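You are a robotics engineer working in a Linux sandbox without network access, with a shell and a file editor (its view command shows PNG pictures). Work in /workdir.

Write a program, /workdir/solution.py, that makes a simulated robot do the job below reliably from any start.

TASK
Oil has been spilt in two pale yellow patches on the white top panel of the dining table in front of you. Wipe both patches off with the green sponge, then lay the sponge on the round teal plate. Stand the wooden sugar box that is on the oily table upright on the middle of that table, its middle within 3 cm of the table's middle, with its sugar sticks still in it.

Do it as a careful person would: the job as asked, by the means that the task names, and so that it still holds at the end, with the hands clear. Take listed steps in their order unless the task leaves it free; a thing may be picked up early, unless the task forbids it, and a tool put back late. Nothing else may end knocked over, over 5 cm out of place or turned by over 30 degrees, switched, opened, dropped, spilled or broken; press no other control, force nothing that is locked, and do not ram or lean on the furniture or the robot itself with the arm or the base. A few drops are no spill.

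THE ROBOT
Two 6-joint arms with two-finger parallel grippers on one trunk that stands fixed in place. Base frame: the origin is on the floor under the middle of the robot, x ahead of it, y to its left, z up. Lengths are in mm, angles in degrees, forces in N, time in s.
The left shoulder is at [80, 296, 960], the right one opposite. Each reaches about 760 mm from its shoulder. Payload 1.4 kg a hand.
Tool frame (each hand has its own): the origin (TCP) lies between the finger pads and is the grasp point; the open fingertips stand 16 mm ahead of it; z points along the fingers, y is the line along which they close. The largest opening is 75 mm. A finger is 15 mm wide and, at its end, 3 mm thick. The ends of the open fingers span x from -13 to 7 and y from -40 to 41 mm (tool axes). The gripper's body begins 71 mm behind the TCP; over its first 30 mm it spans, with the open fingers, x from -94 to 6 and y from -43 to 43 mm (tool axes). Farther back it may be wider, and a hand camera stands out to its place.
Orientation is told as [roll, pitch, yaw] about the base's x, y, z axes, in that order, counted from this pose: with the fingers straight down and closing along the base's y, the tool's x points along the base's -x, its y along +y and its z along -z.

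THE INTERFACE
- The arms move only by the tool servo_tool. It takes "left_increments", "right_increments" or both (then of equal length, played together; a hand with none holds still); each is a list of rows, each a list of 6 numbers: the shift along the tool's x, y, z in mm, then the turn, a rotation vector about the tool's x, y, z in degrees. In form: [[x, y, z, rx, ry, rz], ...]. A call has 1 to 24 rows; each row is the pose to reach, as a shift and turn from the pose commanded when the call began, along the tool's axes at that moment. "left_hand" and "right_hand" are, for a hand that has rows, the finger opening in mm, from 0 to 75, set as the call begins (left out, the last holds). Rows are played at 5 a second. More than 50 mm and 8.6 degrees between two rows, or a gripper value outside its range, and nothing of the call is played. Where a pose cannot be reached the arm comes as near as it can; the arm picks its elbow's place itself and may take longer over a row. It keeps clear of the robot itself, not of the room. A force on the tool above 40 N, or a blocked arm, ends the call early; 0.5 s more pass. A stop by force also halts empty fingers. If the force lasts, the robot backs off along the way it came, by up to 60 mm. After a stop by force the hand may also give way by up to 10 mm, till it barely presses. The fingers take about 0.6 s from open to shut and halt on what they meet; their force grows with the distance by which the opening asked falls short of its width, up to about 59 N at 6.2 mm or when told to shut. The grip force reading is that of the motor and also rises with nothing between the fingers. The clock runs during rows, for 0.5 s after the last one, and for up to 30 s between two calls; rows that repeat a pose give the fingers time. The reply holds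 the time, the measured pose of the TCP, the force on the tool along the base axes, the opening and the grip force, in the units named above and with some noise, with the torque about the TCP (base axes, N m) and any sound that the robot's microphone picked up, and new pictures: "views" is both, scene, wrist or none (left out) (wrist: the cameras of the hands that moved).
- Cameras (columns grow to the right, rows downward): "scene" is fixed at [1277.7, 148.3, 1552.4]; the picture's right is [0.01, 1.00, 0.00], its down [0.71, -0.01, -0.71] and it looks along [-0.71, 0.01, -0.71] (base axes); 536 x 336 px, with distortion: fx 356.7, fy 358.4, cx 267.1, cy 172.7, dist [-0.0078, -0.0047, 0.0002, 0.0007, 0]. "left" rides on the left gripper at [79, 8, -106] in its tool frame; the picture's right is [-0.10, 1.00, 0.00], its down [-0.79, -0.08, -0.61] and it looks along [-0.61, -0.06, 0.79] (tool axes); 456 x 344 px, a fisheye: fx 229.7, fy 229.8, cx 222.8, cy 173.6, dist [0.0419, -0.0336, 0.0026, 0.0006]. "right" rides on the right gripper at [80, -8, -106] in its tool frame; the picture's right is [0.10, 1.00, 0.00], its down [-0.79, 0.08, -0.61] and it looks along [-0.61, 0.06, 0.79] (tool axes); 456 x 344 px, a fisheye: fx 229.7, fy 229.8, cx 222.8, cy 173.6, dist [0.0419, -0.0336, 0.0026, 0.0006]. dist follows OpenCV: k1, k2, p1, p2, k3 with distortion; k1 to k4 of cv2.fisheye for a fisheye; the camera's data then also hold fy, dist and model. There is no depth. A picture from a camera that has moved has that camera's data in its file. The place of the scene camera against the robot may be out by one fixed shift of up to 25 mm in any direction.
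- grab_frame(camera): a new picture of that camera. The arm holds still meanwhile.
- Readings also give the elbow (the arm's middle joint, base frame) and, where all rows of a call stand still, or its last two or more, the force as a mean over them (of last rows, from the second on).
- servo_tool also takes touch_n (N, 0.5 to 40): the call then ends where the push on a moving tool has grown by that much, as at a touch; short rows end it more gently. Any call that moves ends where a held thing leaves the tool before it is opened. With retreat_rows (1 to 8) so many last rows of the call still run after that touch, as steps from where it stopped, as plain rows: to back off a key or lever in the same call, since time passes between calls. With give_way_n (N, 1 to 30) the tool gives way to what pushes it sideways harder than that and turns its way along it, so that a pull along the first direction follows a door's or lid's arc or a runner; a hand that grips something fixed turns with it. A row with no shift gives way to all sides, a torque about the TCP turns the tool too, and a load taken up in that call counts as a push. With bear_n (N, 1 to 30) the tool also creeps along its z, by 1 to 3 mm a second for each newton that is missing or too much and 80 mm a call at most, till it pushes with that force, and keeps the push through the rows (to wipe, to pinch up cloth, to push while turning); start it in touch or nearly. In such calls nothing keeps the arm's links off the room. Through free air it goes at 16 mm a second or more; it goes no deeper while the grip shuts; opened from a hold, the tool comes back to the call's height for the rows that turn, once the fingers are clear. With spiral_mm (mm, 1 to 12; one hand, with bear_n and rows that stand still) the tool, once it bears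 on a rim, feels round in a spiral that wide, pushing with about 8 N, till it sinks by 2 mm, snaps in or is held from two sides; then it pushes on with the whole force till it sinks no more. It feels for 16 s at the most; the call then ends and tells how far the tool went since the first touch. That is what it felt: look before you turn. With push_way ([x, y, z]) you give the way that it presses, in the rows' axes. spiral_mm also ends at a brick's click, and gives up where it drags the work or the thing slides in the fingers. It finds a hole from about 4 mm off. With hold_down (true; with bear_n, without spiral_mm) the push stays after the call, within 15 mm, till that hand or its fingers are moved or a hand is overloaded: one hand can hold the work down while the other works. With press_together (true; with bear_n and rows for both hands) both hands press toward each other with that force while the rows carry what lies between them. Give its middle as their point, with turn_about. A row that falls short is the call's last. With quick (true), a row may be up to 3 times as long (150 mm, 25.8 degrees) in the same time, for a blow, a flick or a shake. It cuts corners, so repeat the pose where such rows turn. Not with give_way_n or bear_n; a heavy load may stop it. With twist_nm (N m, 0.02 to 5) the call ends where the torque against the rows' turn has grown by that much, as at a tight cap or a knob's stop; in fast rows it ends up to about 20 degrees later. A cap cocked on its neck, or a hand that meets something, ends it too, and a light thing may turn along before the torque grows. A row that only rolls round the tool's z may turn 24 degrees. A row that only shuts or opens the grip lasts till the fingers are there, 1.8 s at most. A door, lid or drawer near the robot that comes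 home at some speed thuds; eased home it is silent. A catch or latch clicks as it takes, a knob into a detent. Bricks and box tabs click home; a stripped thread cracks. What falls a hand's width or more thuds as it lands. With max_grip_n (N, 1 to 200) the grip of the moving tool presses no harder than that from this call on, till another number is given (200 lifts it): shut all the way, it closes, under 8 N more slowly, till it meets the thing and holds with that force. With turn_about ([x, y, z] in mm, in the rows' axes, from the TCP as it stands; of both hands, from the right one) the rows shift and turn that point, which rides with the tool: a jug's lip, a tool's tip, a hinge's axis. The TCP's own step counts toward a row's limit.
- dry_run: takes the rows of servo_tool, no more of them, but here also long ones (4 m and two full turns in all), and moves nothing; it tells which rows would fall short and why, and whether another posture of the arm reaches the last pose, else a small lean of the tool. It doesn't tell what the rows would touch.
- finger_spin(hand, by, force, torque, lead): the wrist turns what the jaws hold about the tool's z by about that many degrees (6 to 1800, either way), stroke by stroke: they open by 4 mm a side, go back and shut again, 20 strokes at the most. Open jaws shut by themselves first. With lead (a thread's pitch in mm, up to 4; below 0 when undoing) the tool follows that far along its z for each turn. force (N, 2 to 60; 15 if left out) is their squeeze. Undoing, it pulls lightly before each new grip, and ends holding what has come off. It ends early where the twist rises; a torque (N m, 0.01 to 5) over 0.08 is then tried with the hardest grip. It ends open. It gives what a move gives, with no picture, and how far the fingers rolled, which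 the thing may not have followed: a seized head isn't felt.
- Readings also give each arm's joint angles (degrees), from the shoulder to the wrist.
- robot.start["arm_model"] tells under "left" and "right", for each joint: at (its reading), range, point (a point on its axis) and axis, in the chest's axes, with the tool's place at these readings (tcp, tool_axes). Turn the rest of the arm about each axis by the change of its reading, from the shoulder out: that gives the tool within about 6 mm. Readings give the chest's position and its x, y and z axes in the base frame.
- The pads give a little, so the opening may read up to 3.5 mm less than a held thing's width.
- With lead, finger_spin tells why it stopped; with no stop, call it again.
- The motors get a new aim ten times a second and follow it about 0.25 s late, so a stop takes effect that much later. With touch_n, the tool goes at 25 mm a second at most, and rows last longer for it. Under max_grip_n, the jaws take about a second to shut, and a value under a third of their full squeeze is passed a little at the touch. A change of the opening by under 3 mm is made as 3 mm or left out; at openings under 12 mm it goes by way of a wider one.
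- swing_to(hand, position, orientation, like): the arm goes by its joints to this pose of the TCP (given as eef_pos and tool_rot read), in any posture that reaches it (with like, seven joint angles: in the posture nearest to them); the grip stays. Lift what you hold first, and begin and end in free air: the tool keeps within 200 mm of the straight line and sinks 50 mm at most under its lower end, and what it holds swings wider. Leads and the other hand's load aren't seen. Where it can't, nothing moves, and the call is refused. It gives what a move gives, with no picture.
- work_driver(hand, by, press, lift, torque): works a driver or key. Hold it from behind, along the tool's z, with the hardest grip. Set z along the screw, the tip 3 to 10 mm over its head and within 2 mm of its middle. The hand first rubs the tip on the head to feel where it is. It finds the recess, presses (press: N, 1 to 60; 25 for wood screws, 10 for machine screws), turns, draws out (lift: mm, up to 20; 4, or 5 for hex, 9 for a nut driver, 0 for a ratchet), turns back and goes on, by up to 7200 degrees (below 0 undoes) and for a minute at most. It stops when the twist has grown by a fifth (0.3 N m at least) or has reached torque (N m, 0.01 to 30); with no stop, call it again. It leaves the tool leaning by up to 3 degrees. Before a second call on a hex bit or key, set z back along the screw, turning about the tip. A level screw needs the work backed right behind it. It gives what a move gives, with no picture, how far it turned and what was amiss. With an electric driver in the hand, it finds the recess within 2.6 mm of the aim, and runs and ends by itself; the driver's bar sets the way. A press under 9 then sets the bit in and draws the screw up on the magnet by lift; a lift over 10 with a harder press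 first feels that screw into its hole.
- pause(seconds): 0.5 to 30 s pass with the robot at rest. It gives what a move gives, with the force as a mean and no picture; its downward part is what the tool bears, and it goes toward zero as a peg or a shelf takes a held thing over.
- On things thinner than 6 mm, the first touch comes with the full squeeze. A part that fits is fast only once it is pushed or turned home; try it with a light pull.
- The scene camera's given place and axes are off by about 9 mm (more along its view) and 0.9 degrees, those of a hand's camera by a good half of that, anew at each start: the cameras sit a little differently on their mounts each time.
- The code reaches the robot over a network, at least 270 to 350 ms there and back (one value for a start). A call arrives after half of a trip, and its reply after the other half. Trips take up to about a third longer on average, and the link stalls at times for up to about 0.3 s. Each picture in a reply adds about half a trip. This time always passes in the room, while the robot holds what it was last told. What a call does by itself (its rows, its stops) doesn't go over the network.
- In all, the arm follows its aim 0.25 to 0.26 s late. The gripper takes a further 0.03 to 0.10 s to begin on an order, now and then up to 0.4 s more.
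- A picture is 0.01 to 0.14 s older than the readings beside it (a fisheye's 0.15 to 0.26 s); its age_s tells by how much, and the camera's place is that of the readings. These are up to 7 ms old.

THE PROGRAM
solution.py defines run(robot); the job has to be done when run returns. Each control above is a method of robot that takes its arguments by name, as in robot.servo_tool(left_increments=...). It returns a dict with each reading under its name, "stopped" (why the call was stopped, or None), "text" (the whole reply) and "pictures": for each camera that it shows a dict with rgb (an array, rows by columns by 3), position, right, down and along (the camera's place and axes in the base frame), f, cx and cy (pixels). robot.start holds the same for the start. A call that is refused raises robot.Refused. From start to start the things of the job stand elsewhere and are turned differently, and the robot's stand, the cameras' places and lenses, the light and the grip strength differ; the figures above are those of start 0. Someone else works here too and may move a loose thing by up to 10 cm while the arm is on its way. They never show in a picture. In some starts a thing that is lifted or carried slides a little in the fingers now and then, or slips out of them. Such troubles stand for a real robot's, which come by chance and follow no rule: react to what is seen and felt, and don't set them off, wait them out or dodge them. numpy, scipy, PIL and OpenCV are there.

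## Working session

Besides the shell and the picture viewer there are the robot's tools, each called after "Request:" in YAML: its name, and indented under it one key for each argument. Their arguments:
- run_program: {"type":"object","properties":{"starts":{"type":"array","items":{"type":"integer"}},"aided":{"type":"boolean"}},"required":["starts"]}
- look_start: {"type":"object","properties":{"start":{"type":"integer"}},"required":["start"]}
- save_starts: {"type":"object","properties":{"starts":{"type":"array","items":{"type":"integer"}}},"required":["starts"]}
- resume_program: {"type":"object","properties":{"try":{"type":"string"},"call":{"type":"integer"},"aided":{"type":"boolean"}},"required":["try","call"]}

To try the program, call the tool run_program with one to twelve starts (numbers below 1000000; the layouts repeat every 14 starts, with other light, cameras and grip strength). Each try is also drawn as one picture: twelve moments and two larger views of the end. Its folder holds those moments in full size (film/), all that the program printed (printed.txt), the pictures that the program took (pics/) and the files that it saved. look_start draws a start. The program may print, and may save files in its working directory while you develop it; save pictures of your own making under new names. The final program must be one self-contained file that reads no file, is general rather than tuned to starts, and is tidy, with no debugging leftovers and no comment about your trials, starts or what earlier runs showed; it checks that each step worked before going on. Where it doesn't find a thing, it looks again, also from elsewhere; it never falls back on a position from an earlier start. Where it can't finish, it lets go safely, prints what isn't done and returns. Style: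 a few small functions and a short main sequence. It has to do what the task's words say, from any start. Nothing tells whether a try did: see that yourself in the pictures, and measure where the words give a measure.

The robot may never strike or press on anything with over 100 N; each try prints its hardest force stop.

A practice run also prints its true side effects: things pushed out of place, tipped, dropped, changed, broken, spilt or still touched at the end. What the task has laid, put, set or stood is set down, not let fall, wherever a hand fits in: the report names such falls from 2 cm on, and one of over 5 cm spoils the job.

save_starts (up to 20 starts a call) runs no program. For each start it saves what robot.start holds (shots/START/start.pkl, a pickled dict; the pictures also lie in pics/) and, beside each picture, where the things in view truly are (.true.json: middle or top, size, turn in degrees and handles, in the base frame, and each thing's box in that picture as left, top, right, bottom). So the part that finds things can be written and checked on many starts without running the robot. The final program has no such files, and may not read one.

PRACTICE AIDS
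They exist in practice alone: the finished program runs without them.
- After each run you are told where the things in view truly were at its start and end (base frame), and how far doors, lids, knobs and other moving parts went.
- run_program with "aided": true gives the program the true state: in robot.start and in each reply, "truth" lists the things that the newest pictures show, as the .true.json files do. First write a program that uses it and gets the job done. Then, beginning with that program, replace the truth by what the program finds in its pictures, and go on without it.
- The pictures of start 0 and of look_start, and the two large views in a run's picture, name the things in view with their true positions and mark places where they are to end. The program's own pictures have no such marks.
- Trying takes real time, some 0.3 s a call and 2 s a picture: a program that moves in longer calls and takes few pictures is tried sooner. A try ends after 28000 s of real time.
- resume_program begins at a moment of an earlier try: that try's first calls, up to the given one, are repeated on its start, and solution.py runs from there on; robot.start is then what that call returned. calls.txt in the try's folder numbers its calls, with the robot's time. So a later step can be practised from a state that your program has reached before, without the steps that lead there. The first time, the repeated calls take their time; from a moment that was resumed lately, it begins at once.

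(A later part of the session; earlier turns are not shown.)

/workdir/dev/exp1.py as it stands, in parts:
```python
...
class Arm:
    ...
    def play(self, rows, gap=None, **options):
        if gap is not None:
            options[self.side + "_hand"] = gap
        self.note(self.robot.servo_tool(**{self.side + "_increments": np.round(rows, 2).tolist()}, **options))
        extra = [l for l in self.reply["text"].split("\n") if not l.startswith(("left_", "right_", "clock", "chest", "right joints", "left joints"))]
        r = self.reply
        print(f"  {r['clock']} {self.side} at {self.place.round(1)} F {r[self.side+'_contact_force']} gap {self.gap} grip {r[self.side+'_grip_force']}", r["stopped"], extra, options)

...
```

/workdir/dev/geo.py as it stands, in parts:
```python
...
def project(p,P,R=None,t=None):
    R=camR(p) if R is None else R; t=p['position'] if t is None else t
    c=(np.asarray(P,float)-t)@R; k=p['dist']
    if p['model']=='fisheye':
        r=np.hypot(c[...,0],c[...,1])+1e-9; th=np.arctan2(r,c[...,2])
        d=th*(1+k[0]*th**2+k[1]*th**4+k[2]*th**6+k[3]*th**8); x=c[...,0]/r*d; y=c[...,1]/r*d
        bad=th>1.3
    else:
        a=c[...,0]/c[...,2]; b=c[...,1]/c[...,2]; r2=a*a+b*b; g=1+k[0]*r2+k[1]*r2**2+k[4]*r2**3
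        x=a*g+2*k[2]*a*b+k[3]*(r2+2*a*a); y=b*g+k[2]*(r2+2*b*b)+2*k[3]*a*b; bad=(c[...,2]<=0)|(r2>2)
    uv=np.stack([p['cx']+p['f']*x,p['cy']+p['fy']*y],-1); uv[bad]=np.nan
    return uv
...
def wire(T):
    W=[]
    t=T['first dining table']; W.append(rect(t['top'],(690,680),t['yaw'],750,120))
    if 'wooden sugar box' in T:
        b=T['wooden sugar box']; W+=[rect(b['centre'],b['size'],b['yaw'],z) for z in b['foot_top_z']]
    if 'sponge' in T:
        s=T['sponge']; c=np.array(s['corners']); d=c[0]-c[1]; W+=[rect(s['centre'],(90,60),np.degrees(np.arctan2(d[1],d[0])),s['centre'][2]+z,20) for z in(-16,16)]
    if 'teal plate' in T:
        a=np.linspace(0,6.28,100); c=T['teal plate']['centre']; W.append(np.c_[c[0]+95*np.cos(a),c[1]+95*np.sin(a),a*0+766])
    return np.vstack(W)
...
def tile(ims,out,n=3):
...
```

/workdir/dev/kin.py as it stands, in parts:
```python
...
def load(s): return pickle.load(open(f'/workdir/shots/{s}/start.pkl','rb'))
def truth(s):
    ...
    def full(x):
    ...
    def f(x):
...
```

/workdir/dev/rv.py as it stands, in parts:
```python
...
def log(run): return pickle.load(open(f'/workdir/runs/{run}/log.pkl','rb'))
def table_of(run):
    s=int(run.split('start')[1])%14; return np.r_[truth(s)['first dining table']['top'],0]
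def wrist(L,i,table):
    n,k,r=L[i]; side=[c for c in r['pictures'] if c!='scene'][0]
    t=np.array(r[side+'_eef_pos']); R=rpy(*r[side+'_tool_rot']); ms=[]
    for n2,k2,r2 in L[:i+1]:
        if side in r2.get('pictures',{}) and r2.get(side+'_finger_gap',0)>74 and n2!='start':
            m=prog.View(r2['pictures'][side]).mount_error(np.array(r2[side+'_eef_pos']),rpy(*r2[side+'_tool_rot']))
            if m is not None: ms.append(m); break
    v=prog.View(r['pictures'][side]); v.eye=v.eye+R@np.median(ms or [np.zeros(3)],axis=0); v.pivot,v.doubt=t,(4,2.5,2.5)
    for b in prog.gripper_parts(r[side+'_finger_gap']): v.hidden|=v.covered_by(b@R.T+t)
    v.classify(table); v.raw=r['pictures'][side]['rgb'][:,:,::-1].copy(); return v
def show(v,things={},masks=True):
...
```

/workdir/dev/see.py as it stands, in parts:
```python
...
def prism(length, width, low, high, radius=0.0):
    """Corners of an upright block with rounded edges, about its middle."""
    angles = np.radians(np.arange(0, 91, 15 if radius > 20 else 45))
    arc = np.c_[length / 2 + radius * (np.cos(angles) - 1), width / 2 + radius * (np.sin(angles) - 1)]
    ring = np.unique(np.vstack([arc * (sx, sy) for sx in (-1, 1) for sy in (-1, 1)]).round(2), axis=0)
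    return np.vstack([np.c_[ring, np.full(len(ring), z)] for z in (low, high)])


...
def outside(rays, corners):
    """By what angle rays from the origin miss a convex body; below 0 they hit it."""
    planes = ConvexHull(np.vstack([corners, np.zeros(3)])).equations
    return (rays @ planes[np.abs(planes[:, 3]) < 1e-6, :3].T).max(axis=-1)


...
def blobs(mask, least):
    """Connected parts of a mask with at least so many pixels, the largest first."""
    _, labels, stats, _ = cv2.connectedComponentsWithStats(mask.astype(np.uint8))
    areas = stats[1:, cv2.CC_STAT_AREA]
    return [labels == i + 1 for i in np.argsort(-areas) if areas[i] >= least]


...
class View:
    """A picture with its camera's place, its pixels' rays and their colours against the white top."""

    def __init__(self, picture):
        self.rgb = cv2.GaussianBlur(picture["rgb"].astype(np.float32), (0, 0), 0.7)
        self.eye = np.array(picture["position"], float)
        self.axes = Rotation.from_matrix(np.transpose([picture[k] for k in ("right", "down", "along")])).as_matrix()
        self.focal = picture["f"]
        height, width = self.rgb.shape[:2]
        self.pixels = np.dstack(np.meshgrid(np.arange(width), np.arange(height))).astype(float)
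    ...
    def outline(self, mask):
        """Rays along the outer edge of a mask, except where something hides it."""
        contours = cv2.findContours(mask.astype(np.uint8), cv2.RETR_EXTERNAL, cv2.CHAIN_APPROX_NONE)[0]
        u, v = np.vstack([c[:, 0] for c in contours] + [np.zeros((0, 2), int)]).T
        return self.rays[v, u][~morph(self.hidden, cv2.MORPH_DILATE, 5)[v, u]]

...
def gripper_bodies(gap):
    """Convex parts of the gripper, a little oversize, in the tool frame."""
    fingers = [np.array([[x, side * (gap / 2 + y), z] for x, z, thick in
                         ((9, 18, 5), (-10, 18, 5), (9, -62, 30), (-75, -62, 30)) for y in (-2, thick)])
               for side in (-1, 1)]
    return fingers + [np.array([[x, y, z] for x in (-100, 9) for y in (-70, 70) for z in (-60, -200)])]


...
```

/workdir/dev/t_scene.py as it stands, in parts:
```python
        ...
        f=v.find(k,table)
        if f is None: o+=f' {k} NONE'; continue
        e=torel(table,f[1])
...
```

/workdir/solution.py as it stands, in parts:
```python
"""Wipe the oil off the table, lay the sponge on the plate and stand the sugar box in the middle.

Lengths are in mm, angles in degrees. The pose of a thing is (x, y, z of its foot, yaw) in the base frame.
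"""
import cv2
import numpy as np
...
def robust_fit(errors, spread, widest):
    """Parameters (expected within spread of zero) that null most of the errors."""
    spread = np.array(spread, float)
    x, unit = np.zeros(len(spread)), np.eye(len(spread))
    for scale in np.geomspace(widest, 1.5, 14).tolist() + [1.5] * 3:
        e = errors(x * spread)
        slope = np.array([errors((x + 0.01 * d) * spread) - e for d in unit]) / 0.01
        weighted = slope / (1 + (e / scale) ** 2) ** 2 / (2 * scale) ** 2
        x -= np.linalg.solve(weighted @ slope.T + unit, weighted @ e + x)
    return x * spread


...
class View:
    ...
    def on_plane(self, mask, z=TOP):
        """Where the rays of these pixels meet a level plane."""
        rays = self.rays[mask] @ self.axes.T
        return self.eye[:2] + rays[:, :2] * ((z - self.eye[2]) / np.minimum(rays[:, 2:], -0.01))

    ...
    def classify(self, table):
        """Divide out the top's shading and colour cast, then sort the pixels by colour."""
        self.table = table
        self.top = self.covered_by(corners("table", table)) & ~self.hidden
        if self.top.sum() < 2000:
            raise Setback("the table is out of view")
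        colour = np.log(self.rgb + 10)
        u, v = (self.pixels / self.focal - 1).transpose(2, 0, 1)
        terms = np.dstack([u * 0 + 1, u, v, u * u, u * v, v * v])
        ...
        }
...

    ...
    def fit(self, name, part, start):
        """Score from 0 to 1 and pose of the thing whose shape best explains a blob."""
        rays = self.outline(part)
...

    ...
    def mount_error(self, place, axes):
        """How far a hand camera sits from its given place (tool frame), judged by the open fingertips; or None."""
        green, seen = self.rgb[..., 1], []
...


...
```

View /workdir/dev/m1.png

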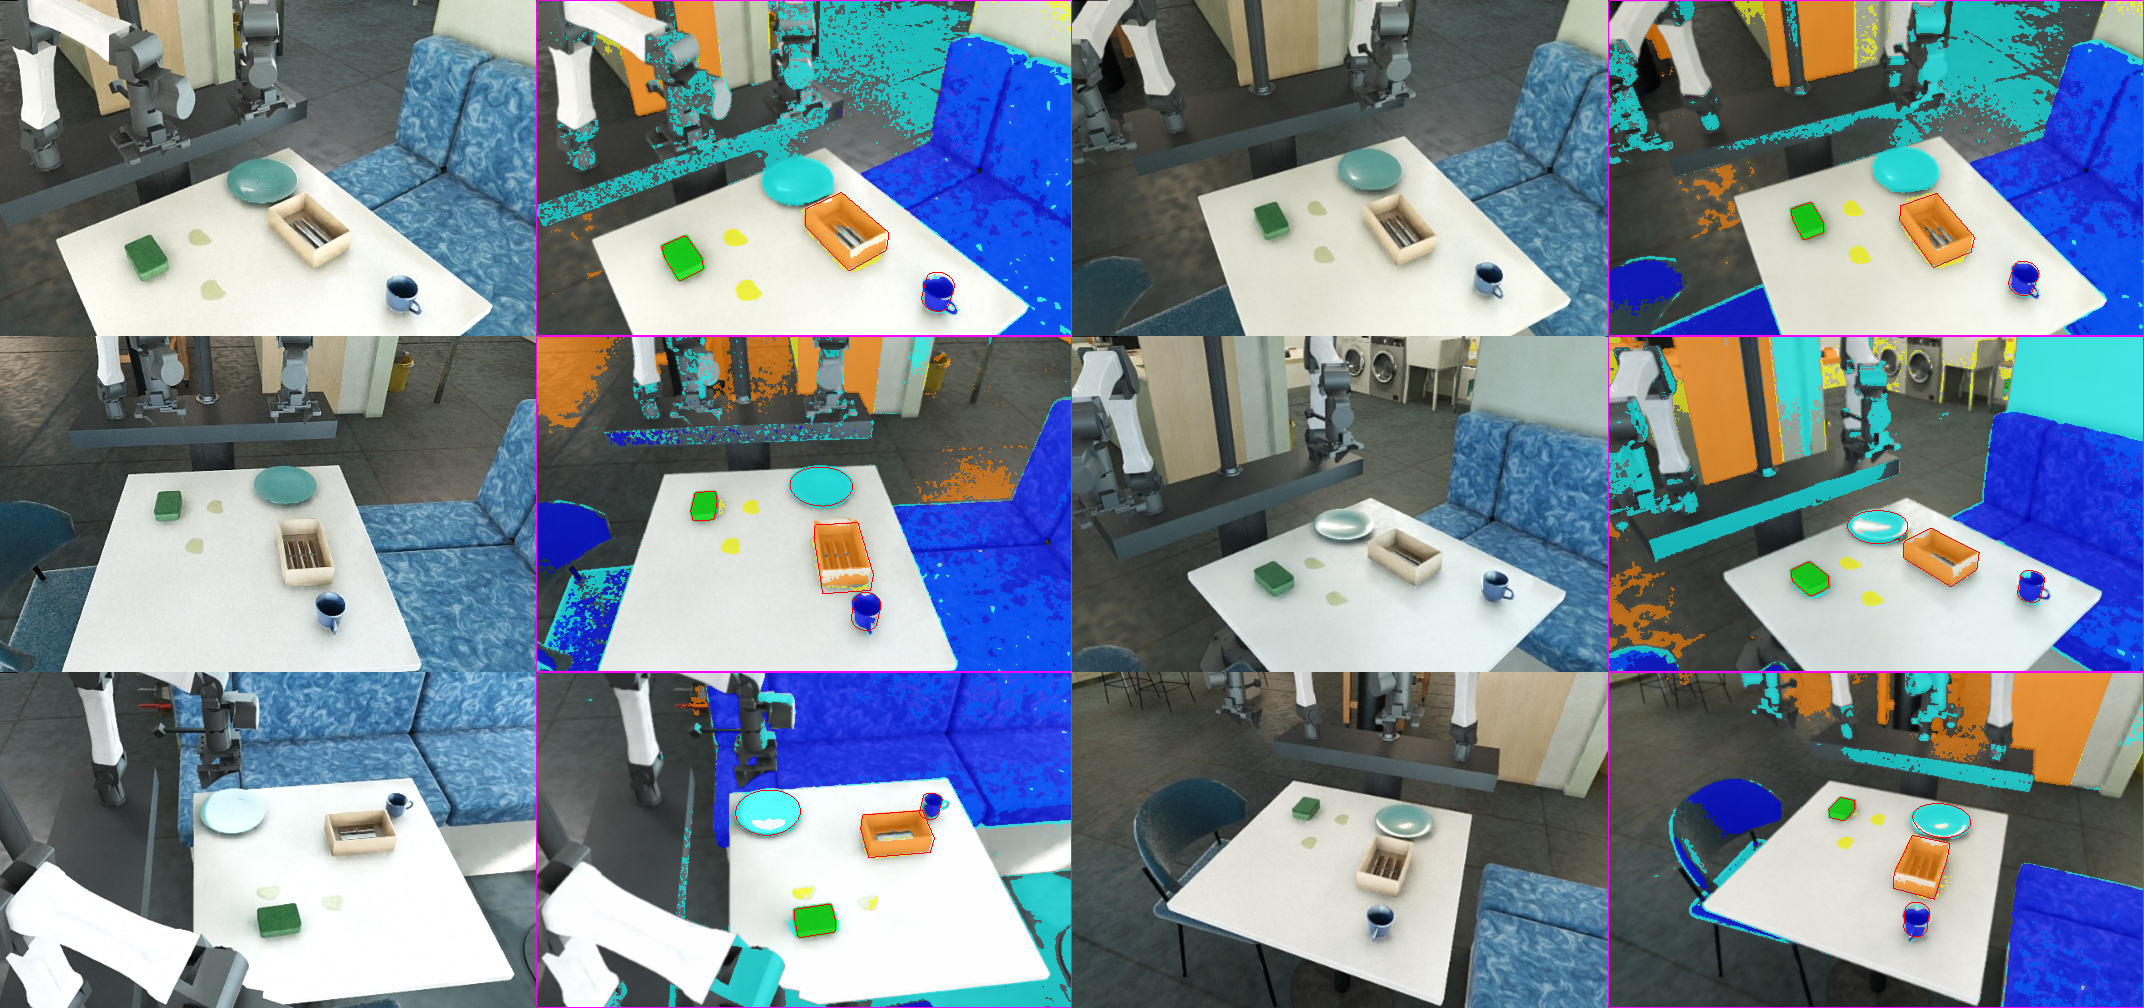

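```bash
cd /workdir/dev; cp prog.py prog_v1.py; cat > prog.py <<'E'
"""Wipe the oil off the table, lay the sponge on the plate and stand the sugar box in the middle.

The scene camera gives a map of the table. Before each grip the hand's camera ties that arm's readings
to the map. Lengths are in mm, angles in degrees; a pose is (x, y, z of the thing's foot, yaw).
"""
from collections import namedtuple

import cv2
import numpy as np
from scipy.spatial import ConvexHull
from scipy.spatial.transform import Rotation

UP = np.array([0.0, 0.0, 1.0])
TOP = 750.0             # height of the table
PLATE_WELL = 6.0        # height of the plate's floor over the table
LIFT = 13.0             # loads travel low, so that one that slips does not fall far
WIPE_FORCE = 3.0
HOVER = np.array([-10.0, 0.0, 42.0])  # from a grip to the last look before it

WRIST, CAMERA = (-43, 0, -240), (79, 0, -106)  # in the tool frame
OPEN_TIPS = np.array([[6.0, -39.0, 15.0], [6.0, 39.0, 15.0]])
STRETCH = 516.0         # from shoulder to wrist
BEAM = 195.0            # a low hand camera has to stay ahead of the robot's shoulder beam
PITCHES = (5, 10, 15, 20, 25, 30, 34, 38)  # a hand that leans forward reaches farther

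# Places for the TCP in the thing's axes, squeeze, gap of a good grip, and how far the held thing sags.
Hold = namedtuple("Hold", "grips force gap sag")
HOLDS = {
    "sponge": Hold([(-8, 0, 27)], 15, (16, 48), 5),
    "box": Hold([(-10, 52.5, 45), (-35, 52.5, 45), (-55, 52.5, 45)], 200, (0.8, 10), 1),
}


class Setback(Exception):
    """Something did not go as planned; the step may be tried again."""


# ---------------------------------------------------------------- geometry

def turn(vector):
    return Rotation.from_rotvec(vector, degrees=True).as_matrix()


def tool_axes(roll, pitch, yaw):
    return Rotation.from_euler("xyz", [roll, pitch, yaw], degrees=True).as_matrix() @ np.diag([-1.0, 1.0, -1.0])


def spot(pose, offset):
    """Base-frame place of points that are given in a thing's own axes."""
    return pose[:3] + np.asarray(offset, float) @ turn(UP * pose[3]).T


def apart(a, b):
    return np.linalg.norm(a[:2] - b[:2])


def prism(length, width, low, high, radius=0.0):
    """Corners of an upright block with rounded edges, about its middle."""
    angles = np.radians(np.arange(0, 91, 15 if radius > 20 else 45))
    arc = np.c_[length / 2 + radius * (np.cos(angles) - 1), width / 2 + radius * (np.sin(angles) - 1)]
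    ring = np.unique(np.vstack([arc * (sx, sy) for sx in (-1, 1) for sy in (-1, 1)]).round(2), axis=0)
    return np.vstack([np.c_[ring, np.full(len(ring), z)] for z in (low, high)])


SHAPES = {
    "table": prism(690, 680, -24, 0),
    "sponge": prism(90, 60, 1, 32, 7),
    "plate": np.vstack([prism(190, 190, 14, 16, 95), prism(170, 170, 0, 1, 85)]),
    "box": prism(170, 110, 0, 55),
}


def corners(name, pose):
    return spot(pose, SHAPES[name])


def gripper_parts(gap):
    """Convex parts of the gripper, a little oversize, in the tool frame."""
    sections = ((9, 18, 5), (-10, 18, 5), (9, -62, 30), (-75, -62, 30))
    fingers = [np.array([[x, side * (gap / 2 + y), z] for x, z, thick in sections for y in (-2, thick)])
               for side in (-1, 1)]
    return fingers + [np.array([[x, y, z] for x in (-100, 9) for y in (-70, 70) for z in (-60, -200)])]


def beyond(points, body):
    """How far all the points lie beyond one side of a convex body, seen from above."""
    sides = ConvexHull(body[:, :2]).equations
    return (np.atleast_2d(points)[:, :2] @ sides[:, :2].T + sides[:, 2]).min(axis=0).max()


def miss_angle(rays, body):
    """By what angle rays from the origin miss a convex body; below 0 they hit it."""
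    planes = ConvexHull(np.vstack([body, np.zeros(3)])).equations
    return (rays @ planes[np.abs(planes[:, 3]) < 1e-6, :3].T).max(axis=-1)


def robust_fit(errors, spread, widest):
    """Parameters (expected within spread of zero) that null most of the errors."""
    spread = np.array(spread, float)
    x, unit = np.zeros(len(spread)), np.eye(len(spread))
    for scale in np.geomspace(widest, 1.5, 14).tolist() + [1.5] * 3:
        e = errors(x * spread)
        slope = np.array([errors((x + 0.01 * d) * spread) - e for d in unit]) / 0.01
        weighted = slope / (1 + (e / scale) ** 2) ** 2 / (2 * scale) ** 2
        x -= np.linalg.solve(weighted @ slope.T + unit, weighted @ e + x)
    return x * spread


# ---------------------------------------------------------------- seeing

def blobs(mask, least):
    """Connected parts of a mask with at least so many pixels, the largest first."""
    _, labels, stats, _ = cv2.connectedComponentsWithStats(mask.astype(np.uint8))
    areas = stats[1:, cv2.CC_STAT_AREA]
    return [labels == i + 1 for i in np.argsort(-areas) if areas[i] >= least]


def morph(mask, operation, size):
    kernel = cv2.getStructuringElement(cv2.MORPH_ELLIPSE, (size, size))
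    return cv2.morphologyEx(mask.astype(np.uint8), operation, kernel) > 0


class View:
    """A picture with its camera's place, its pixels' rays and their colours against the white top."""

    def __init__(self, picture):
        self.rgb = cv2.GaussianBlur(picture["rgb"].astype(np.float32), (0, 0), 0.7)
        self.eye = np.array(picture["position"], float)
        self.axes = Rotation.from_matrix(np.transpose([picture[k] for k in ("right", "down", "along")])).as_matrix()
        self.focal = picture["f"]
        self.lever = np.zeros(3)    # from the camera to the point about which it may be tilted
        self.doubt = (0, 0, 0)      # of its height and of its two tilts
        height, width = self.rgb.shape[:2]
        self.pixels = np.dstack(np.meshgrid(np.arange(width), np.arange(height))).astype(float)
        lens = np.array([[self.focal, 0, picture["cx"]], [0, picture["fy"], picture["cy"]], [0, 0, 1]])
        undistort = (cv2.fisheye if picture["model"] == "fisheye" else cv2).undistortPoints
        flat = undistort(self.pixels.reshape(-1, 1, 2), lens, np.array(picture["dist"], float))
        rays = np.dstack([flat.reshape(height, width, 2), np.ones((height, width))])
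        self.rays = rays / np.linalg.norm(rays, axis=2, keepdims=True)
        self.hidden = self.rays[..., 2] < 0.47
        self.hidden[[0, -1]] = self.hidden[:, [0, -1]] = True

    def misfit(self, rays, body, tilt=(0, 0, 0)):
        """Pixels by which rays miss a body if the camera is tilted so."""
        local = ((body - self.eye - self.lever) @ turn(tilt) + self.lever) @ self.axes
        return miss_angle(rays, local) * self.focal + 0.5

    def covered_by(self, body, margin=0):
        return self.misfit(self.rays, body) < margin + 0.5

    def on_plane(self, mask, z=TOP):
        """Where the rays of these pixels meet a level plane."""
        rays = self.rays[mask] @ self.axes.T
        return self.eye[:2] + rays[:, :2] * ((z - self.eye[2]) / np.minimum(rays[:, 2:], -0.01))

    def outline(self, mask):
        """Rays along the outer edge of a mask, except where something hides it."""
        contours = cv2.findContours(mask.astype(np.uint8), cv2.RETR_EXTERNAL, cv2.CHAIN_APPROX_NONE)[0]
        u, v = np.vstack([c[:, 0] for c in contours] + [np.zeros((0, 2), int)]).T
        return self.rays[v, u][~morph(self.hidden, cv2.MORPH_DILATE, 5)[v, u]]

    def against_top(self):
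        """Log colours with the top's shading and the camera's colour cast divided out."""
        colour = np.log(self.rgb + 10)
        u, v = (self.pixels / self.focal - 1).transpose(2, 0, 1)
        terms = np.dstack([np.ones_like(u), u, v, u * u, u * v, v * v])
        seen, basis = colour[self.top][::5], terms[self.top][::5]
        usual = np.median(seen[seen[:, 1] > np.median(seen[:, 1]) - 0.1], axis=0)
        rest = seen - usual
        for limit in (0.3, 0.2, 0.15, 0.12):
            bare = (np.abs(rest[:, 1]) < limit) & (np.ptp(rest, axis=1) < limit / 3)
            b = basis[bare]
            shading = np.linalg.solve(b.T @ b + np.eye(6) * 3, b.T @ (seen[bare] - usual))
            rest = seen - usual - basis @ shading
        return (colour - usual - np.clip(terms @ shading, -0.5, 0.3)).transpose(2, 0, 1)

    def classify(self, table):
        """Sort the pixels by colour. A shadow takes on the tint of what casts it, so dark pixels need more."""
        self.table = corners("table", table)
        self.top = self.covered_by(self.table, -2) & ~self.hidden
        if self.top.sum() < 2000:
            raise Setback("the table is out of view")
        red, green, blue = self.against_top()
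        warm, cool, dark = red - green, blue - green, np.clip(-green, 0, 1)
        self.masks = {
            "table": np.minimum(red, blue) > -0.5,
            "sponge": (warm < -0.15) & (cool < -0.11) & (cool < 0.4 * warm),
            "plate": (warm < -0.045) & (cool > warm / 3 - 0.02) & (cool < 0.02 - warm / 2) & (dark < 0.9) & self.top,
            "box": (warm > 0.035 + 0.09 * dark) & (cool < -0.03) & (warm > -cool / 3),
            "oil": (cool < -0.045 - 0.2 * dark) & (np.abs(warm) < -cool / 3) & (dark < 0.4) & self.top,
        }

    def find_table(self):
        """Pose of the table; the camera's given height and axes are corrected so that its outline fits."""
        dim = self.rgb.min(axis=2)
        white = dim > 0.7 * np.percentile(dim, 90)
        cells = np.arange(-100, 1400, 10), np.arange(-800, 800, 10)
        votes = np.histogram2d(*self.on_plane(np.ones_like(white)).T, cells, weights=white.ravel() - 0.5)[0]
        score = cv2.blur(np.sign(votes), (68, 69), borderType=cv2.BORDER_CONSTANT)
        i, j = np.unravel_index(score.argmax(), score.shape)
        table = np.array([cells[0][i], cells[1][j], TOP, 0.0])
        self.classify(table)
        white = morph(self.masks["table"] & ~self.hidden, cv2.MORPH_OPEN, 5)
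        edge = self.outline(sum((part for part in blobs(white, 300) if (part & self.top).sum() > 300), white * 0))
        x = robust_fit(lambda x: self.misfit(edge, corners("table", table + x[:4]), x[4:]),
                       [100, 100, 15, 10, 0.6, 0.6, 0.6], 20)
        self.eye, self.axes = self.eye - UP * x[2], turn(x[4:]) @ self.axes
        return table + x[:4] * (1, 1, 0, 1)

    def fit(self, name, part, start):
        """Score from 0 to 1 and pose of the thing whose shape best explains a blob."""
        def errors(x, rays=self.outline(part)):
            return self.misfit(rays, corners(name, start + x[:4]), (x[4], x[5], 0)) - x[6]

        x = robust_fit(errors, [60, 60, self.doubt[0], 30, *self.doubt[1:], 0.7], 15)
        shape = (errors(x, self.rays) < 0.5) & ~self.hidden
        return (shape & part).sum() / (shape | part).sum() * np.mean(1 / (1 + (errors(x) / 3) ** 2)), start + x[:4]

    def find(self, name):
        """Score and pose of the best match for a thing on the table."""
        mask = morph(self.masks[name] & ~self.hidden, cv2.MORPH_OPEN, 2 if name == "box" else 3)
        fits = [(0.0, None)]
        for part in blobs(morph(mask, cv2.MORPH_CLOSE, 5), 60):
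            middle = np.median(self.on_plane(part, TOP + SHAPES[name][:, 2].max() / 2), axis=0)
            if len(self.outline(part)) >= 20 and beyond(middle, self.table) < 0:
                yaws = (0,) if name == "plate" else (0, 45, 90, -45)
                fits += [self.fit(name, part, np.r_[middle, TOP, yaw]) for yaw in yaws]
        return max(fits, key=lambda fit: fit[0])

    def find_oil(self, things, least):
        """Middles of the yellow spots of at least so many pixels, the largest first."""
        mask = self.masks["oil"].copy()
        for name, pose in things.items():
            mask &= ~self.covered_by(corners(name, pose), 4)
        return [self.on_plane(part).mean(axis=0) for part in blobs(morph(mask, cv2.MORPH_OPEN, 3), least)]

    def mount_error(self, place, axes):
        """How far a hand camera sits from its given place (tool frame), judged by the open fingertips; or None."""
        green, seen = self.rgb[..., 1], []
        for tip in OPEN_TIPS:
            way = (place + axes @ tip - self.eye) @ self.axes
            near = self.rays @ way > np.cos(0.09) * np.linalg.norm(way)
            dark = near & (green < 0.55 * np.percentile(green[near], 80))
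            if dark.sum() < 20:
                return None
            apex = dark & (self.pixels[..., 1] < np.nonzero(dark)[0].min() + 3)
            if not 4 <= apex.sum() <= 21 or (morph(apex, cv2.MORPH_DILATE, 5) & ~near).any():
                return None
            seen.append(axes.T @ self.axes @ self.rays[apex].mean(axis=0))
        across = [np.eye(3) - np.outer(ray, ray) / (ray @ ray) for ray in seen]
        eye = np.linalg.solve(sum(across), sum(a @ tip for a, tip in zip(across, OPEN_TIPS)))
        return eye - axes.T @ (self.eye - place)


class Map:
    """Where the table and the things on it are, as the scene camera sees them."""

    def __init__(self, picture):
        view = View(picture)
        self.table = view.find_table()
        self.camera, self.things = (view.eye, view.axes), {}
        self.update(picture)

    def update(self, picture):
        """Take in a new picture. A half hidden thing keeps its pose unless it has plainly moved."""
        self.view, self.seen = View(picture), set()
        self.view.eye, self.view.axes = self.camera
        self.view.classify(self.table)
        for name in ("sponge", "plate", "box"):
            score, pose = self.view.find(name)
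            if score > 0.35:
                self.seen.add(name)
                if score > 0.7 or name not in self.things or apart(pose, self.things[name]) > 20:
                    self.things[name] = pose

    def in_the_way(self, name, poses, margin):
        """Height of the tallest other thing that one comes near on its way between these poses."""
        swept = np.vstack([corners(name, pose) for pose in poses])
        others = [corners(other, pose) for other, pose in self.things.items() if other != name]
        return max([0] + [np.ptp(b[:, 2]) for b in others if max(beyond(swept, b), beyond(b, swept)) < margin])


# ---------------------------------------------------------------- moving

class Arm:
    """One arm. Its places are those of the map: the readings less an offset."""

    def __init__(self, robot, side):
        self.robot, self.side = robot, side
        self.shoulder = np.array([80.0, 296.0 if side == "left" else -296.0, 960.0])
        self.offset, self.mounts, self.load, self.resting = np.zeros(3), [], None, False
        self.note(robot.start)
        self.view()

    def note(self, reply):
        self.reply = reply
        self.reading = np.array(reply[self.side + "_eef_pos"], float)
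        self.axes = tool_axes(*reply[self.side + "_tool_rot"])
        self.gap = reply[self.side + "_finger_gap"]

    @property
    def place(self):
        return self.reading - self.offset

    def view(self):
        """The hand camera's picture in the last reply."""
        view = View(self.reply["pictures"][self.side])
        mount = view.mount_error(self.reading, self.axes) if self.gap > 74 else None
        if mount is not None and np.linalg.norm(mount) < 20:
            self.mounts.append(mount)
        view.eye += self.axes @ np.median(self.mounts or [np.zeros(3)], axis=0) - self.offset
        view.lever, view.doubt = self.place - view.eye, (4, 2.5, 2.5)
        for part in gripper_parts(self.gap):
            view.hidden |= view.covered_by(part @ self.axes.T + self.place)
        return view

    def towards(self, point):
        """The pose on the table at a point that faces away from the shoulder."""
        x, y = point[:2] + self.offset[:2] - self.shoulder[:2]
        return np.r_[point[:2], TOP, np.degrees(np.arctan2(y, x))]

    def aligned(self, pose):
        """The same pose of an oblong thing, told by the end that is farther from the shoulder."""
        heading = self.towards(pose)[3]
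        return np.r_[pose[:3], heading + (pose[3] - heading + 90) % 180 - 90]

    def reaches(self, poses, grip, pitch, slack=10):
        for pose in poses:
            wrist, camera = spot(pose, grip) + self.offset + (WRIST, CAMERA) @ tool_axes(0, -pitch, pose[3]).T
            if np.linalg.norm(wrist - self.shoulder) > STRETCH - slack or camera[0] < BEAM:
                return False
        return True

    def plan(self, name, poses):
        """A grip and a lean of the hand with which it can hold a thing at all these poses, or None."""
        return next(((np.array(grip, float), pitch) for slack in (28, 12) for grip in HOLDS[name].grips
                     for pitch in PITCHES if self.reaches(poses, grip, pitch, slack)), None)

    def play(self, rows, gap=None, **options):
        if gap is not None:
            options[self.side + "_hand"] = gap
        self.resting = False
        self.note(self.robot.servo_tool(**{self.side + "_increments": np.round(rows, 2).tolist()}, **options))
        if self.load and self.gap < HOLDS[self.load].gap[0]:
            name, self.load = self.load, None
            raise Setback(f"the {name} slipped out of the fingers")
        if self.reply["stopped"]:
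            raise Setback(self.reply["stopped"])

    def stand(self, rows, **options):
        self.play(np.zeros((rows, 6)), **options)

    def step(self, shift, spin=(0, 0, 0), pace=10, **options):
        """Shift and turn along the tool's axes, by so many mm a row."""
        count = np.clip(np.ceil(max(np.linalg.norm(shift) / pace, np.linalg.norm(spin) / 6)), 1, 24)
        self.play(np.linspace(0, np.r_[shift, spin], int(count) + 1)[1:], **options)

    def move(self, place, pitch, yaw, within=np.inf, pace=25):
        """Go straight to a pose and return how far off it is. Soft joints fall short, so add what is left."""
        self.pitch, self.yaw, allowance = pitch, yaw, 30
        while True:
            spin = Rotation.from_matrix(self.axes.T @ tool_axes(0, -pitch, yaw)).as_rotvec(degrees=True)
            self.step(self.axes.T @ (place - self.place), spin, pace)
            off = np.linalg.norm(place - self.place)
            allowance -= max(off, 6)
            if off < within or allowance < 0 or "out of reach" in self.reply["text"]:
                return off

    def rest(self):
        if not self.resting:
            self.move(self.shoulder * (1, 1.35, 1) + (210, 0, 20) - self.offset, 0, 0, pace=40)
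            self.resting = True

    def overlook(self, point, short, height):
        """Bring the hand's camera over a point of the table."""
        pose = self.towards(point)
        distance = apart(pose + np.r_[self.offset, 0], self.shoulder)
        self.move(spot(pose, (np.clip(distance - short, 260, 485) - distance, 0, height)), 10, pose[3], pace=35)

    def grasp(self, name, pose, grip, pitch):
        hold = HOLDS[name]
        for above, pace in ((HOVER, 10), (HOVER / 3, 10), (0, 6)):
            off = self.move(spot(pose, grip + above), pitch, pose[3], 3, pace)
        if off > 7:
            raise Setback(f"the fingers do not get down round the {name}")
        self.stand(8, gap=0, max_grip_n=hold.force)
        if not hold.gap[0] < self.gap < hold.gap[1]:
            raise Setback(f"the fingers missed the {name}")
        along, _, height = (self.place - pose[:3]) @ turn(UP * pose[3])
        self.load, self.grip = name, np.array([along, grip[1], height + hold.sag])

    def load_pose(self):
        return np.r_[spot(np.r_[self.place, self.yaw], -self.grip)[:2], TOP, self.yaw]

    def bring(self, pose, height, pace=15):
        """Move the held thing to so much above a pose."""
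        return self.move(spot(pose, self.grip) + UP * height, self.pitch, pose[3], 4, pace)

    def release(self):
        self.load = None
        self.stand(6, gap=75)
        for rise, pace in ((50, 10), (80, 25)):
            self.move(self.place + UP * rise, self.pitch, self.yaw, pace=pace)

    def scrub(self, pose, ends):
        """Press the sponge on the table and draw it sideways to each of these distances from a pose."""
        axes, across = self.axes, turn(UP * pose[3])[:, 1]
        press = dict(bear_n=WIPE_FORCE, push_way=(axes.T @ -UP).round(3).tolist())
        self.stand(10, **press)
        for end in ends:
            way = np.sign(end - across @ (self.place - pose[:3]))
            for _ in range(3):
                left = end - across @ (self.place - pose[:3])
                if left * way > 4:
                    self.step(axes.T @ across * left, **press)
        while self.place[2] < TOP + self.grip[2] + 3:
            self.step(axes.T @ UP * 20)


# ---------------------------------------------------------------- the job

class Job:
    def __init__(self, robot):
        self.robot, self.map = robot, Map(robot.start["pictures"]["scene"])
        self.arms = self.left, self.right = Arm(robot, "left"), Arm(robot, "right")
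        self.patches, self.dirty = self.map.view.find_oil(self.map.things, 40)[:2], None

    def look(self):
        self.map.update(self.robot.grab_frame(camera="scene")["pictures"]["scene"])

    def sight(self, arm, names):
        """Look with a hand's camera and tie its arm to the map by these things. Gives the view and their poses."""
        arm.stand(1, views="both")
        self.map.update(arm.reply["pictures"]["scene"])
        view, known = arm.view(), self.map.things
        view.classify(self.map.table)
        found = {name: pose for name in names for score, pose in [view.find(name)] if score > 0.55}
        errors = [pose - known[name] for name, pose in found.items() if name in known and apart(pose, known[name]) < 60]
        error = np.mean(errors or [np.zeros(4)], axis=0) * (1, 1, 1, 0)
        arm.offset, view.eye = arm.offset + error[:3], view.eye - error[:3]
        return view, {name: pose - error for name, pose in found.items()}

    def surveys(self, *points):
        """Views by a free hand's camera: over these points, then over each quarter of the table."""
        quarters = spot(self.map.table, [(x, y, 0) for x in (-170, 120) for y in (-160, 160)])
        for point in (*points, *quarters):
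            arm = min((arm for arm in self.arms if not arm.load), key=lambda arm: apart(point, arm.shoulder))
            self.clear(arm)
            arm.overlook(point, 90, 210)
            view = self.sight(arm, [name for name in self.map.things if name in self.map.seen - {self.right.load}])[0]
            arm.rest()
            yield view

    def clear(self, keep=None):
        """Take the empty hands out of the way."""
        for arm in self.arms:
            if arm is not keep and not arm.load:
                arm.rest()

    def locate(self, name):
        """Where a thing is now."""
        self.look()
        known = self.map.things
        if name in self.map.seen:
            return known[name]
        for view in self.surveys(*[known.pop(name)] if name in known else []):
            score, pose = view.find(name)
            if name in self.map.seen or score > 0.45:
                return known.setdefault(name, pose)
        raise Setback(f"the {name} is nowhere to be seen")

    def pick_up(self, arm, name, *wishes):
        """Grip a thing so that the arm can bring it to all poses of the first wish that allows it; else False."""
        self.clear(arm)
        arm.overlook(self.map.things[name], 30, 150)
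        rough = self.sight(arm, [name])[1].get(name)
        if rough is None:
            raise Setback(f"the hand's camera does not find the {name}")
        self.map.things[name] = rough = arm.aligned(rough)
        plan = next(filter(None, (arm.plan(name, [rough, *poses]) for poses in wishes)), None)
        if plan is None:
            return False
        grip, pitch = plan
        arm.move(spot(rough, grip + HOVER), pitch, rough[3], 6)
        pose = arm.aligned(self.sight(arm, [name])[1].get(name, self.map.things[name]))
        if apart(pose, rough) > 20 or abs(pose[3] - rough[3]) > 15:
            raise Setback(f"the {name} has moved")
        arm.grasp(name, pose, grip, pitch)
        return True

    def carry(self, arm, goal):
        """Bring the held thing over a goal, just high enough to clear what stands on the way."""
        start = arm.load_pose()
        height = LIFT + self.map.in_the_way(arm.load, [start, goal], 10)
        arm.bring(start, height, 8)
        if arm.bring(goal, height) > 20:
            raise Setback(f"the {arm.load} does not get to its place")

    def put_down(self, arm, pose, height=0):
        name = arm.load
        arm.bring(pose, height, 5)
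        arm.release()
        self.map.things.pop(name, None)

    def pass_sponge(self, arm):
        """Set the sponge on a free spot in front of the robot, where either hand can grip it as it needs."""
        spots = [np.array([430.0, y, TOP, 0.0]) for y in (-30, -70, -110, 10, -150, 50)]
        goal = min(spots, key=lambda pose: self.map.in_the_way("sponge", [pose], 35))
        if not arm.load and not self.pick_up(arm, "sponge", [goal]):
            raise Setback("the sponge is out of reach")
        self.carry(arm, goal)
        self.put_down(arm, goal)
        arm.rest()

    def nearer_arm(self, name):
        pose = self.locate(name)
        return min(self.arms, key=lambda arm: apart(pose, arm.shoulder))

    def wipe(self, patch):
        arm = self.right
        pose = arm.towards(patch)

        def beside(side):
            """The wrist yields forward under the press, so the sponge starts a little short."""
            return np.r_[spot(pose, (-8, side, 0)), pose[3]]

        right, left = (next((sign * swing for swing in (32, 22)
                             if not self.map.in_the_way("sponge", [beside(sign * swing)], 12)), sign * 12)
                       for sign in (-1, 1))
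        self.carry(arm, beside(right))
        arm.bring(beside(right), 0, 8)
        arm.scrub(pose, (left, right, left, right, 0))

    def oil_gone(self):
        if self.dirty is None:
            views = self.surveys()
            while len(self.patches) < 2 and (view := next(views, None)):
                self.patches += [p for p in view.find_oil(self.map.things, 150)
                                 if all(apart(p, other) > 60 for other in self.patches)]
            if not self.patches:
                raise Setback("no oil is to be seen")
            self.dirty = list(self.patches)
        elif not self.dirty:
            view = next(self.surveys(np.mean(self.patches, axis=0)))
            spots = self.map.view.find_oil(self.map.things, 9) + view.find_oil(self.map.things, 12)
            near = [[s for s in spots if apart(s, patch) < 50] for patch in self.patches]
            self.dirty = [spots[0] for spots in near if spots]
        return not self.dirty

    def wipe_oil(self):
        arm = self.right
        self.dirty.sort(key=lambda patch: -apart(patch, arm.shoulder))
        if not arm.load:
            self.locate("sponge")
            poses = [arm.towards(patch) for patch in self.patches]
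            plate = [arm.towards(self.map.things["plate"])] if "plate" in self.map.things else []
            if not self.pick_up(arm, "sponge", poses + plate, poses):
                return self.pass_sponge(self.nearer_arm("sponge"))
        while self.dirty:
            self.look()
            self.wipe(self.dirty[0])
            self.dirty.pop(0)
        self.carry(arm, arm.towards(min(self.patches, key=lambda patch: patch[0]) - (0, 140)))

    def sponge_laid(self):
        return not self.right.load and apart(self.locate("plate"), self.locate("sponge")) < 35

    def lay_sponge(self):
        arm, plate = self.right, self.locate("plate")
        if arm.load and not arm.reaches([arm.towards(plate)], arm.grip, arm.pitch):
            return self.pass_sponge(arm)
        if not arm.load:
            sponge = self.locate("sponge")
            arm = next((a for a in self.arms if a.plan("sponge", [a.aligned(sponge), a.towards(plate)])), None)
            if arm is None or not self.pick_up(arm, "sponge", [arm.towards(plate)]):
                return self.pass_sponge(self.nearer_arm("sponge"))
        for _ in range(3):
            goal = arm.towards(self.map.things["plate"])
            self.carry(arm, goal)
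            self.look()
            if apart(goal, self.map.things["plate"]) < 20:
                break
        self.put_down(arm, goal, PLATE_WELL)
        arm.rest()

    def box_centred(self):
        return apart(self.locate("box"), self.map.table) < 13

    def centre_box(self):
        if not self.pick_up(self.left, "box", [self.map.table]):
            raise Setback("the box is out of reach")
        self.carry(self.left, self.map.table)
        self.put_down(self.left, self.map.table)
        self.left.rest()

    def let_go(self):
        """Set down what the hands hold, where it is, and take them away."""
        for arm in self.arms:
            try:
                if arm.load:
                    self.put_down(arm, arm.load_pose())
                elif arm.place[2] < TOP + 140:
                    arm.release()
                arm.rest()
            except (Setback, self.robot.Refused) as trouble:
                print("Trouble in letting go:", trouble)

    def achieve(self, done, act, tries=6):
        """Act until the check is passed."""
        for left in range(tries, -1, -1):
            try:
                if done():
                    return True
                if left:
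                    act()
            except (Setback, self.robot.Refused) as trouble:
                print("Setback:", trouble)
                self.let_go()
        return False


def run(robot):
    job = Job(robot)
    wiped = job.achieve(job.oil_gone, job.wipe_oil)
    laid = job.achieve(job.sponge_laid, job.lay_sponge)
    centred = job.achieve(job.box_centred, job.centre_box)
    laid = laid and job.achieve(job.sponge_laid, job.lay_sponge)
    job.let_go()
    for done, task in ((wiped, "wipe the oil off"), (laid, "lay the sponge on the plate"),
                       (centred, "stand the box in the middle")):
        if not done:
            print("Not done:", task)
E
cat > rec.py <<'E'


# ---------------------------------------------------------------- recorder (development only)
import pickle as _pickle, traceback as _tb
np.set_printoptions(suppress=True, linewidth=170)
_run, _find, _oil, _play, _view, _upd, _sight = run, View.find, View.find_oil, Arm.play, Arm.view, Map.update, Job.sight
_LOG = []


def _f(self, name):
    score, pose = _find(self, name)
    if any(self.doubt):
        print(f"    [{len(_LOG) - 1}] wrist {name} {None if pose is None else pose.round(1)} score {score:.2f}")
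    else:
        self._txt = getattr(self, "_txt", "") + f" {name} {None if pose is None else pose[[0, 1, 3]].round().astype(int)} {score:.2f}"
    return score, pose


def _o(self, *a):
    r = _oil(self, *a)
    print("    oil", "wrist" if any(self.doubt) else "scene", [p.round() for p in r])
    return r


def _p(self, rows, gap=None, **o):
    try:
        _play(self, rows, gap, **o)
    finally:
        r, s = self.reply, self.side
        extra = [l for l in r["text"].split("\n") if not l.startswith(("left_", "right_", "clock", "chest", "right joints", "left joints", "truth"))]
        o.pop("push_way", None)
        print(f"  {len(_LOG) - 1} t{r['clock']} {s[0]} n{len(rows)} {self.place.round(1)} {r[s + '_tool_rot']} F{r[s + '_contact_force']} gap {self.gap} {r[s + '_grip_force']}N", gap if gap is not None else "", o or "", [e[:250] for e in extra] or "")


def _v(self):
    n = len(self.mounts)
    v = _view(self)
    if len(self.mounts) > n:
        print("    mount", self.side, self.mounts[-1].round(1))
    return v


def _u(self, picture):
    _upd(self, picture)
    print(f"    [{len(_LOG) - 1}] scene", getattr(self.view, "_txt", ""), "table", self.table[[0, 1, 3]].round(1))


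def _s(self, arm, names):
    r = _sight(self, arm, names)
    print("    offset", arm.side, arm.offset.round(1))
    return r


def _named(cls, name):
    inner = getattr(cls, name)

    def outer(self, *a, **k):
        print("##", name)
        r = inner(self, *a, **k)
        if r is not None:
            print("##", name, "->", r)
        return r
    setattr(cls, name, outer)


View.find, View.find_oil, Arm.play, Arm.view, Map.update, Job.sight = _f, _o, _p, _v, _u, _s
for _n in ("oil_gone", "wipe_oil", "wipe", "sponge_laid", "lay_sponge", "pass_sponge", "box_centred", "centre_box", "let_go", "put_down"):
    _named(Job, _n)


class _Rec:
    def __init__(self, robot):
        self._r, self.start, self.Refused = robot, robot.start, robot.Refused
        _LOG.append(("start", {}, robot.start))

    def __getattr__(self, name):
        def call(**kw):
            reply = getattr(self._r, name)(**kw)
            _LOG.append((name, kw, reply))
            return reply
        return call


def run(robot):
    _LOG.clear()
    try:
        _run(_Rec(robot))
    except Exception:
        print(_tb.format_exc())
    finally:
        _pickle.dump(_LOG, open("log.pkl", "wb"))
        print("\n" * 1500 + "end")
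E
cat > t_room.py <<'E'
from geo import *
import prog,time,sys
E={k:[] for k in('sponge','plate','box')}; SC={k:[] for k in E}
for s in range(60):
    T=truth(s); t0=time.time(); room=prog.Map(load(s)['pictures']['scene'])
    true=np.r_[T["first dining table"]["top"][:2],750,0]; o=f'{s} {(room.table-true).round(1)}'; bad=False
    loc=lambda p:(prog.turn([0,0,-room.table[3]])@np.r_[p[:2]-room.table[:2],0])[:2]
    for k,n in (('sponge','sponge'),('plate','teal plate'),('box','wooden sugar box')):
        if k not in room.things: o+=f' {k} NONE'; bad=True; continue
        e=loc(room.things[k])-(np.array(T[n]['centre'][:2])-true[:2]); E[k].append(e); sc=room.view.find(k)[0]; SC[k].append(sc); o+=f' {k} {e.round().astype(int)} {sc:.2f}'; bad|=np.abs(e).max()>7 or sc<.7
    oil=room.view.find_oil(room.things,40); o+=str([loc(p).round().astype(int).tolist() for p in oil])
    if bad or len(oil)!=2 or len(room.view.find_oil(room.things,9))!=2: print(o,len(room.view.find_oil(room.things,9)))
for k in E: print(k,np.mean(E[k],0).round(1),np.std(E[k],0).round(1),np.abs(E[k]).max(0).round(1),np.percentile(SC[k],[0,10,50]).round(2))
E
python t_room.py
python - <<'E'
import re
s=open('rv.py').read().replace("v.pivot,v.doubt=t,(4,2.5,2.5)","v.lever,v.doubt=t-v.eye,(4,2.5,2.5)"); open('rv.py','w').write(s)
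from rv import *
ims=[]
for run,idx in(('006_start1',(85,90)),('006_start0',(125,131)),('006_start3',(89,93,96))):
    L=log(run)
    for i in idx:
        if 'left' not in L[i][2].get('pictures',{}): i=[j for j in range(len(L)) if 'left' in L[j][2].get('pictures',{})][2]
        v=wrist(L,i,table_of(run)); f=v.find('box'); print(run,i,f); ims+=[show(v,{'box':f[1]})]
tile(ims,'m1.png',4)
E
```

```text
1 [ 8.2  0.6  0.  -0.2] sponge [1 1] 0.95 plate [ 5 -3] 0.63 box [3 0] 0.90[[-8, -109], [-158, -61]] 2
3 [16.3 11.7  0.  -0.2] sponge [0 0] 0.96 plate [10 -5] 0.73 box [ 2 -2] 0.81[[-8, -110], [-160, -62]] 2
6 [ 9.4  3.9  0.  -0.2] sponge [-2  1] 0.97 plate [-1 -1] 0.75 box [2 0] 0.47[[-10, -109], [-160, -61]] 2
8 [12.5  2.8  0.  -0.4] sponge [-2  0] 0.97 plate [10 -1] 0.80 box [-3  1] 0.79[[-11, -110], [-161, -62]] 2
10 [-8.1  4.3  0.   0.2] sponge [1 1] 0.96 plate [15 -8] 0.70 box [2 1] 0.79[[-8, -109], [-159, -61]] 2
13 [-23.7 -10.    0.    0.7] sponge [2 1] 0.97 plate [18 -1] 0.78 box [-2  1] 0.78[[-6, -111], [-158, -63]] 2
14 [1.9 0.7 0.  0.3] sponge [-3  1] 0.96 plate [ 9 -6] 0.76 box [2 1] 0.84[[-9, -110], [-161, -61]] 2
15 [ -9.6 -18.7   0.    0.9] sponge [-1  0] 0.96 plate NONE box [-5  1] 0.62[[-10, -109], [-159, -61]] 2
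16 [-9.9  6.6  0.  -0.7] sponge [1 0] 0.95 plate [14 -4] 0.81 box [2 1] 0.82[[-7, -110], [-159, -62]] 2
17 [-7.5 10.2  0.  -0.1] sponge [1 0] 0.95 plate [ 8 -2] 0.73 box [2 2] 0.72[[-7, -110], [-159, -62]] 2
18 [ 4.   0.   0.  -0.3] sponge [-1  0] 0.97 plate [ 3 -7] 0.83 box [ 2 -1] 0.70[[-160, -62], [-8, -111]] 2
22 [-7.1 10.3  0.   0.1] sponge [1 0] 0.99 plate [9 0] 0.84 box [1 0] 0.88[[-7, -110], [-158, -63]] 2
24 [  9.4 -15.4   0.    0.7] sponge [1 0] 0.97 plate [17 -4] 0.71 box [1 1] 0.77[[-7, -110], [-159, -62]] 2
25 [-3.6 -3.2  0.  -0. ] sponge [-3  0] 0.96 plate [13 -5] 0.66 box [2 1] 0.80[[-7, -110], [-159, -61]] 2
26 [-11.1 -10.6   0.    0.4] sponge [ 0 -1] 0.97 plate [ 1 -7] 0.41 box [ 1 -1] 0.85[[-8, -110], [-159, -62]] 2
27 [-2.7  3.3  0.  -0. ] sponge [-1 -1] 0.97 plate [-5 -5] 0.78 box [ 2 -3] 0.53[[-162, -63], [-8, -112]] 2
28 [ 7.   0.7  0.  -0.4] sponge [0 0] 0.98 plate [ 1 -6] 0.76 box [ 1 -1] 0.58[[-160, -62], [-10, -114]] 2
30 [-7.  -1.2  0.   0.4] sponge [0 0] 0.97 plate [9 0] 0.87 box [3 1] 0.77[[-6, -110], [-158, -62]] 2
31 [10.6  1.6  0.  -0.2] sponge [0 1] 0.96 plate [ 9 -1] 0.70 box [2 0] 0.83[[-7, -109], [-159, -61]] 2
33 [-14.4   3.2   0.    0.4] sponge [0 0] 0.96 plate [12 -2] 0.70 box [2 1] 0.86[[-8, -110], [-159, -62]] 2
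35 [ 1.5 12.8  0.  -0.2] sponge [-1  0] 0.97 plate [ 1 -1] 0.88 box [1 1] 0.59[[-8, -110], [-159, -62]] 2
36 [ 3.2 -1.3  0.   0.1] sponge [0 1] 0.96 plate [ 8 -4] 0.81 box [2 0] 0.82[[-8, -109], [-159, -62]] 2
38 [-9.4 -9.   0.   0. ] sponge [0 0] 0.98 plate [  4 -12] 0.74 box [ 1 -3] 0.80[[-160, -62], [-8, -111]] 2
39 [ 9.3  3.7  0.  -0.2] sponge [-4  0] 0.93 plate [5 0] 0.62 box [0 0] 0.89[[-9, -111], [-160, -62]] 2
40 [21.1 12.9  0.  -0.3] sponge [0 0] 0.97 plate [ 2 -7] 0.43 box [ 0 -1] 0.48[[-10, -110], [-159, -61]] 2
41 [ 0.7 26.5  0.  -1.2] sponge [1 0] 0.96 plate [ 9 -4] 0.81 box [1 0] 0.78[[-7, -110], [-159, -62]] 2
42 [-2.6  7.   0.  -0.9] sponge [-4  1] 0.97 plate [ 8 -4] 0.85 box [0 2] 0.80[[-8, -110], [-160, -61]] 2
43 [ 8.7 -1.1  0.  -0.2] sponge [0 0] 0.97 plate [ 9 -1] 0.60 box [-1  1] 0.88[[-10, -110], [-161, -62]] 2
44 [0.4 6.9 0.  0.2] sponge [ 0 -2] 0.97 plate [-2 -8] 0.77 box [ 1 -4] 0.78[[-165, -63], [2, -115]] 2
45 [-4.   5.   0.  -0.2] sponge [0 0] 0.98 plate [ 3 -2] 0.36 box [ 1 -4] 0.86[[-9, -110], [-159, -62]] 2
48 [-9.6 14.1  0.  -1.3] sponge [ 0 -1] 0.96 plate [ 9 -1] 0.67 box [2 2] 0.93[[-7, -111], [-159, -62]] 2
50 [ 3.1 -6.   0.   0.6] sponge [0 1] 0.96 plate [12 -2] 0.79 box [2 1] 0.82[[-8, -109], [-159, -61]] 2
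52 [-7.6  5.7  0.  -0.4] sponge [0 1] 0.96 plate [ 17 -12] 0.71 box [1 2] 0.67[[-7, -109], [-159, -61]] 2
55 [ -2.  -12.1   0.    0.3] sponge [0 1] 0.97 plate [11  2] 0.79 box [ 0 -1] 0.75[[-8, -110], [-160, -63]] 2
58 [ 10.7 -12.7   0.    0.4] sponge [-2 -1] 0.98 plate [ 7 -9] 0.75 box [ 0 -2] 0.85[[-11, -111], [-160, -62]] 2
sponge [-0.3  0.1] [1.3 0.7] [4.4 1.7] [0.93 0.95 0.97]
plate [ 5.1 -2.6] [5.3 3.2] [17.6 11.9] [0.36 0.65 0.77]
box [0.8 0.2] [1.9 1.7] [5.  4.1] [0.47 0.67 0.8 ]
006_start1 85 (np.float64(0.6929369216006437), array([ 6.09925522e+02,  1.62555428e+02,  7.48768244e+02, -5.01415886e-01]))
006_start1 90 (np.float64(0.24588547830263827), array([ 7.40476176e+02,  1.40404390e+02,  7.50345334e+02, -9.41795240e-02]))
006_start0 125 (np.float64(0.4067587371197576), array([6.18713124e+02, 2.23786448e+02, 7.47839280e+02, 6.52111739e-01]))
006_start0 131 (np.float64(0.2847091648266779), array([748.7247755 , 211.68084638, 750.38089306,   0.83772465]))
006_start3 89 (np.float64(0.13939907898252935), array([687.72373768, 246.98285331, 750.21109367, -18.79290138]))
006_start3 93 (np.float64(0.42982259417300644), array([929.48120139, 238.50708086, 749.15203892,  94.21519236]))
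006_start3 96 (np.float64(0.3956371084580277), array([853.77094049, 226.46501913, 748.62526962,  -4.67265068]))
```

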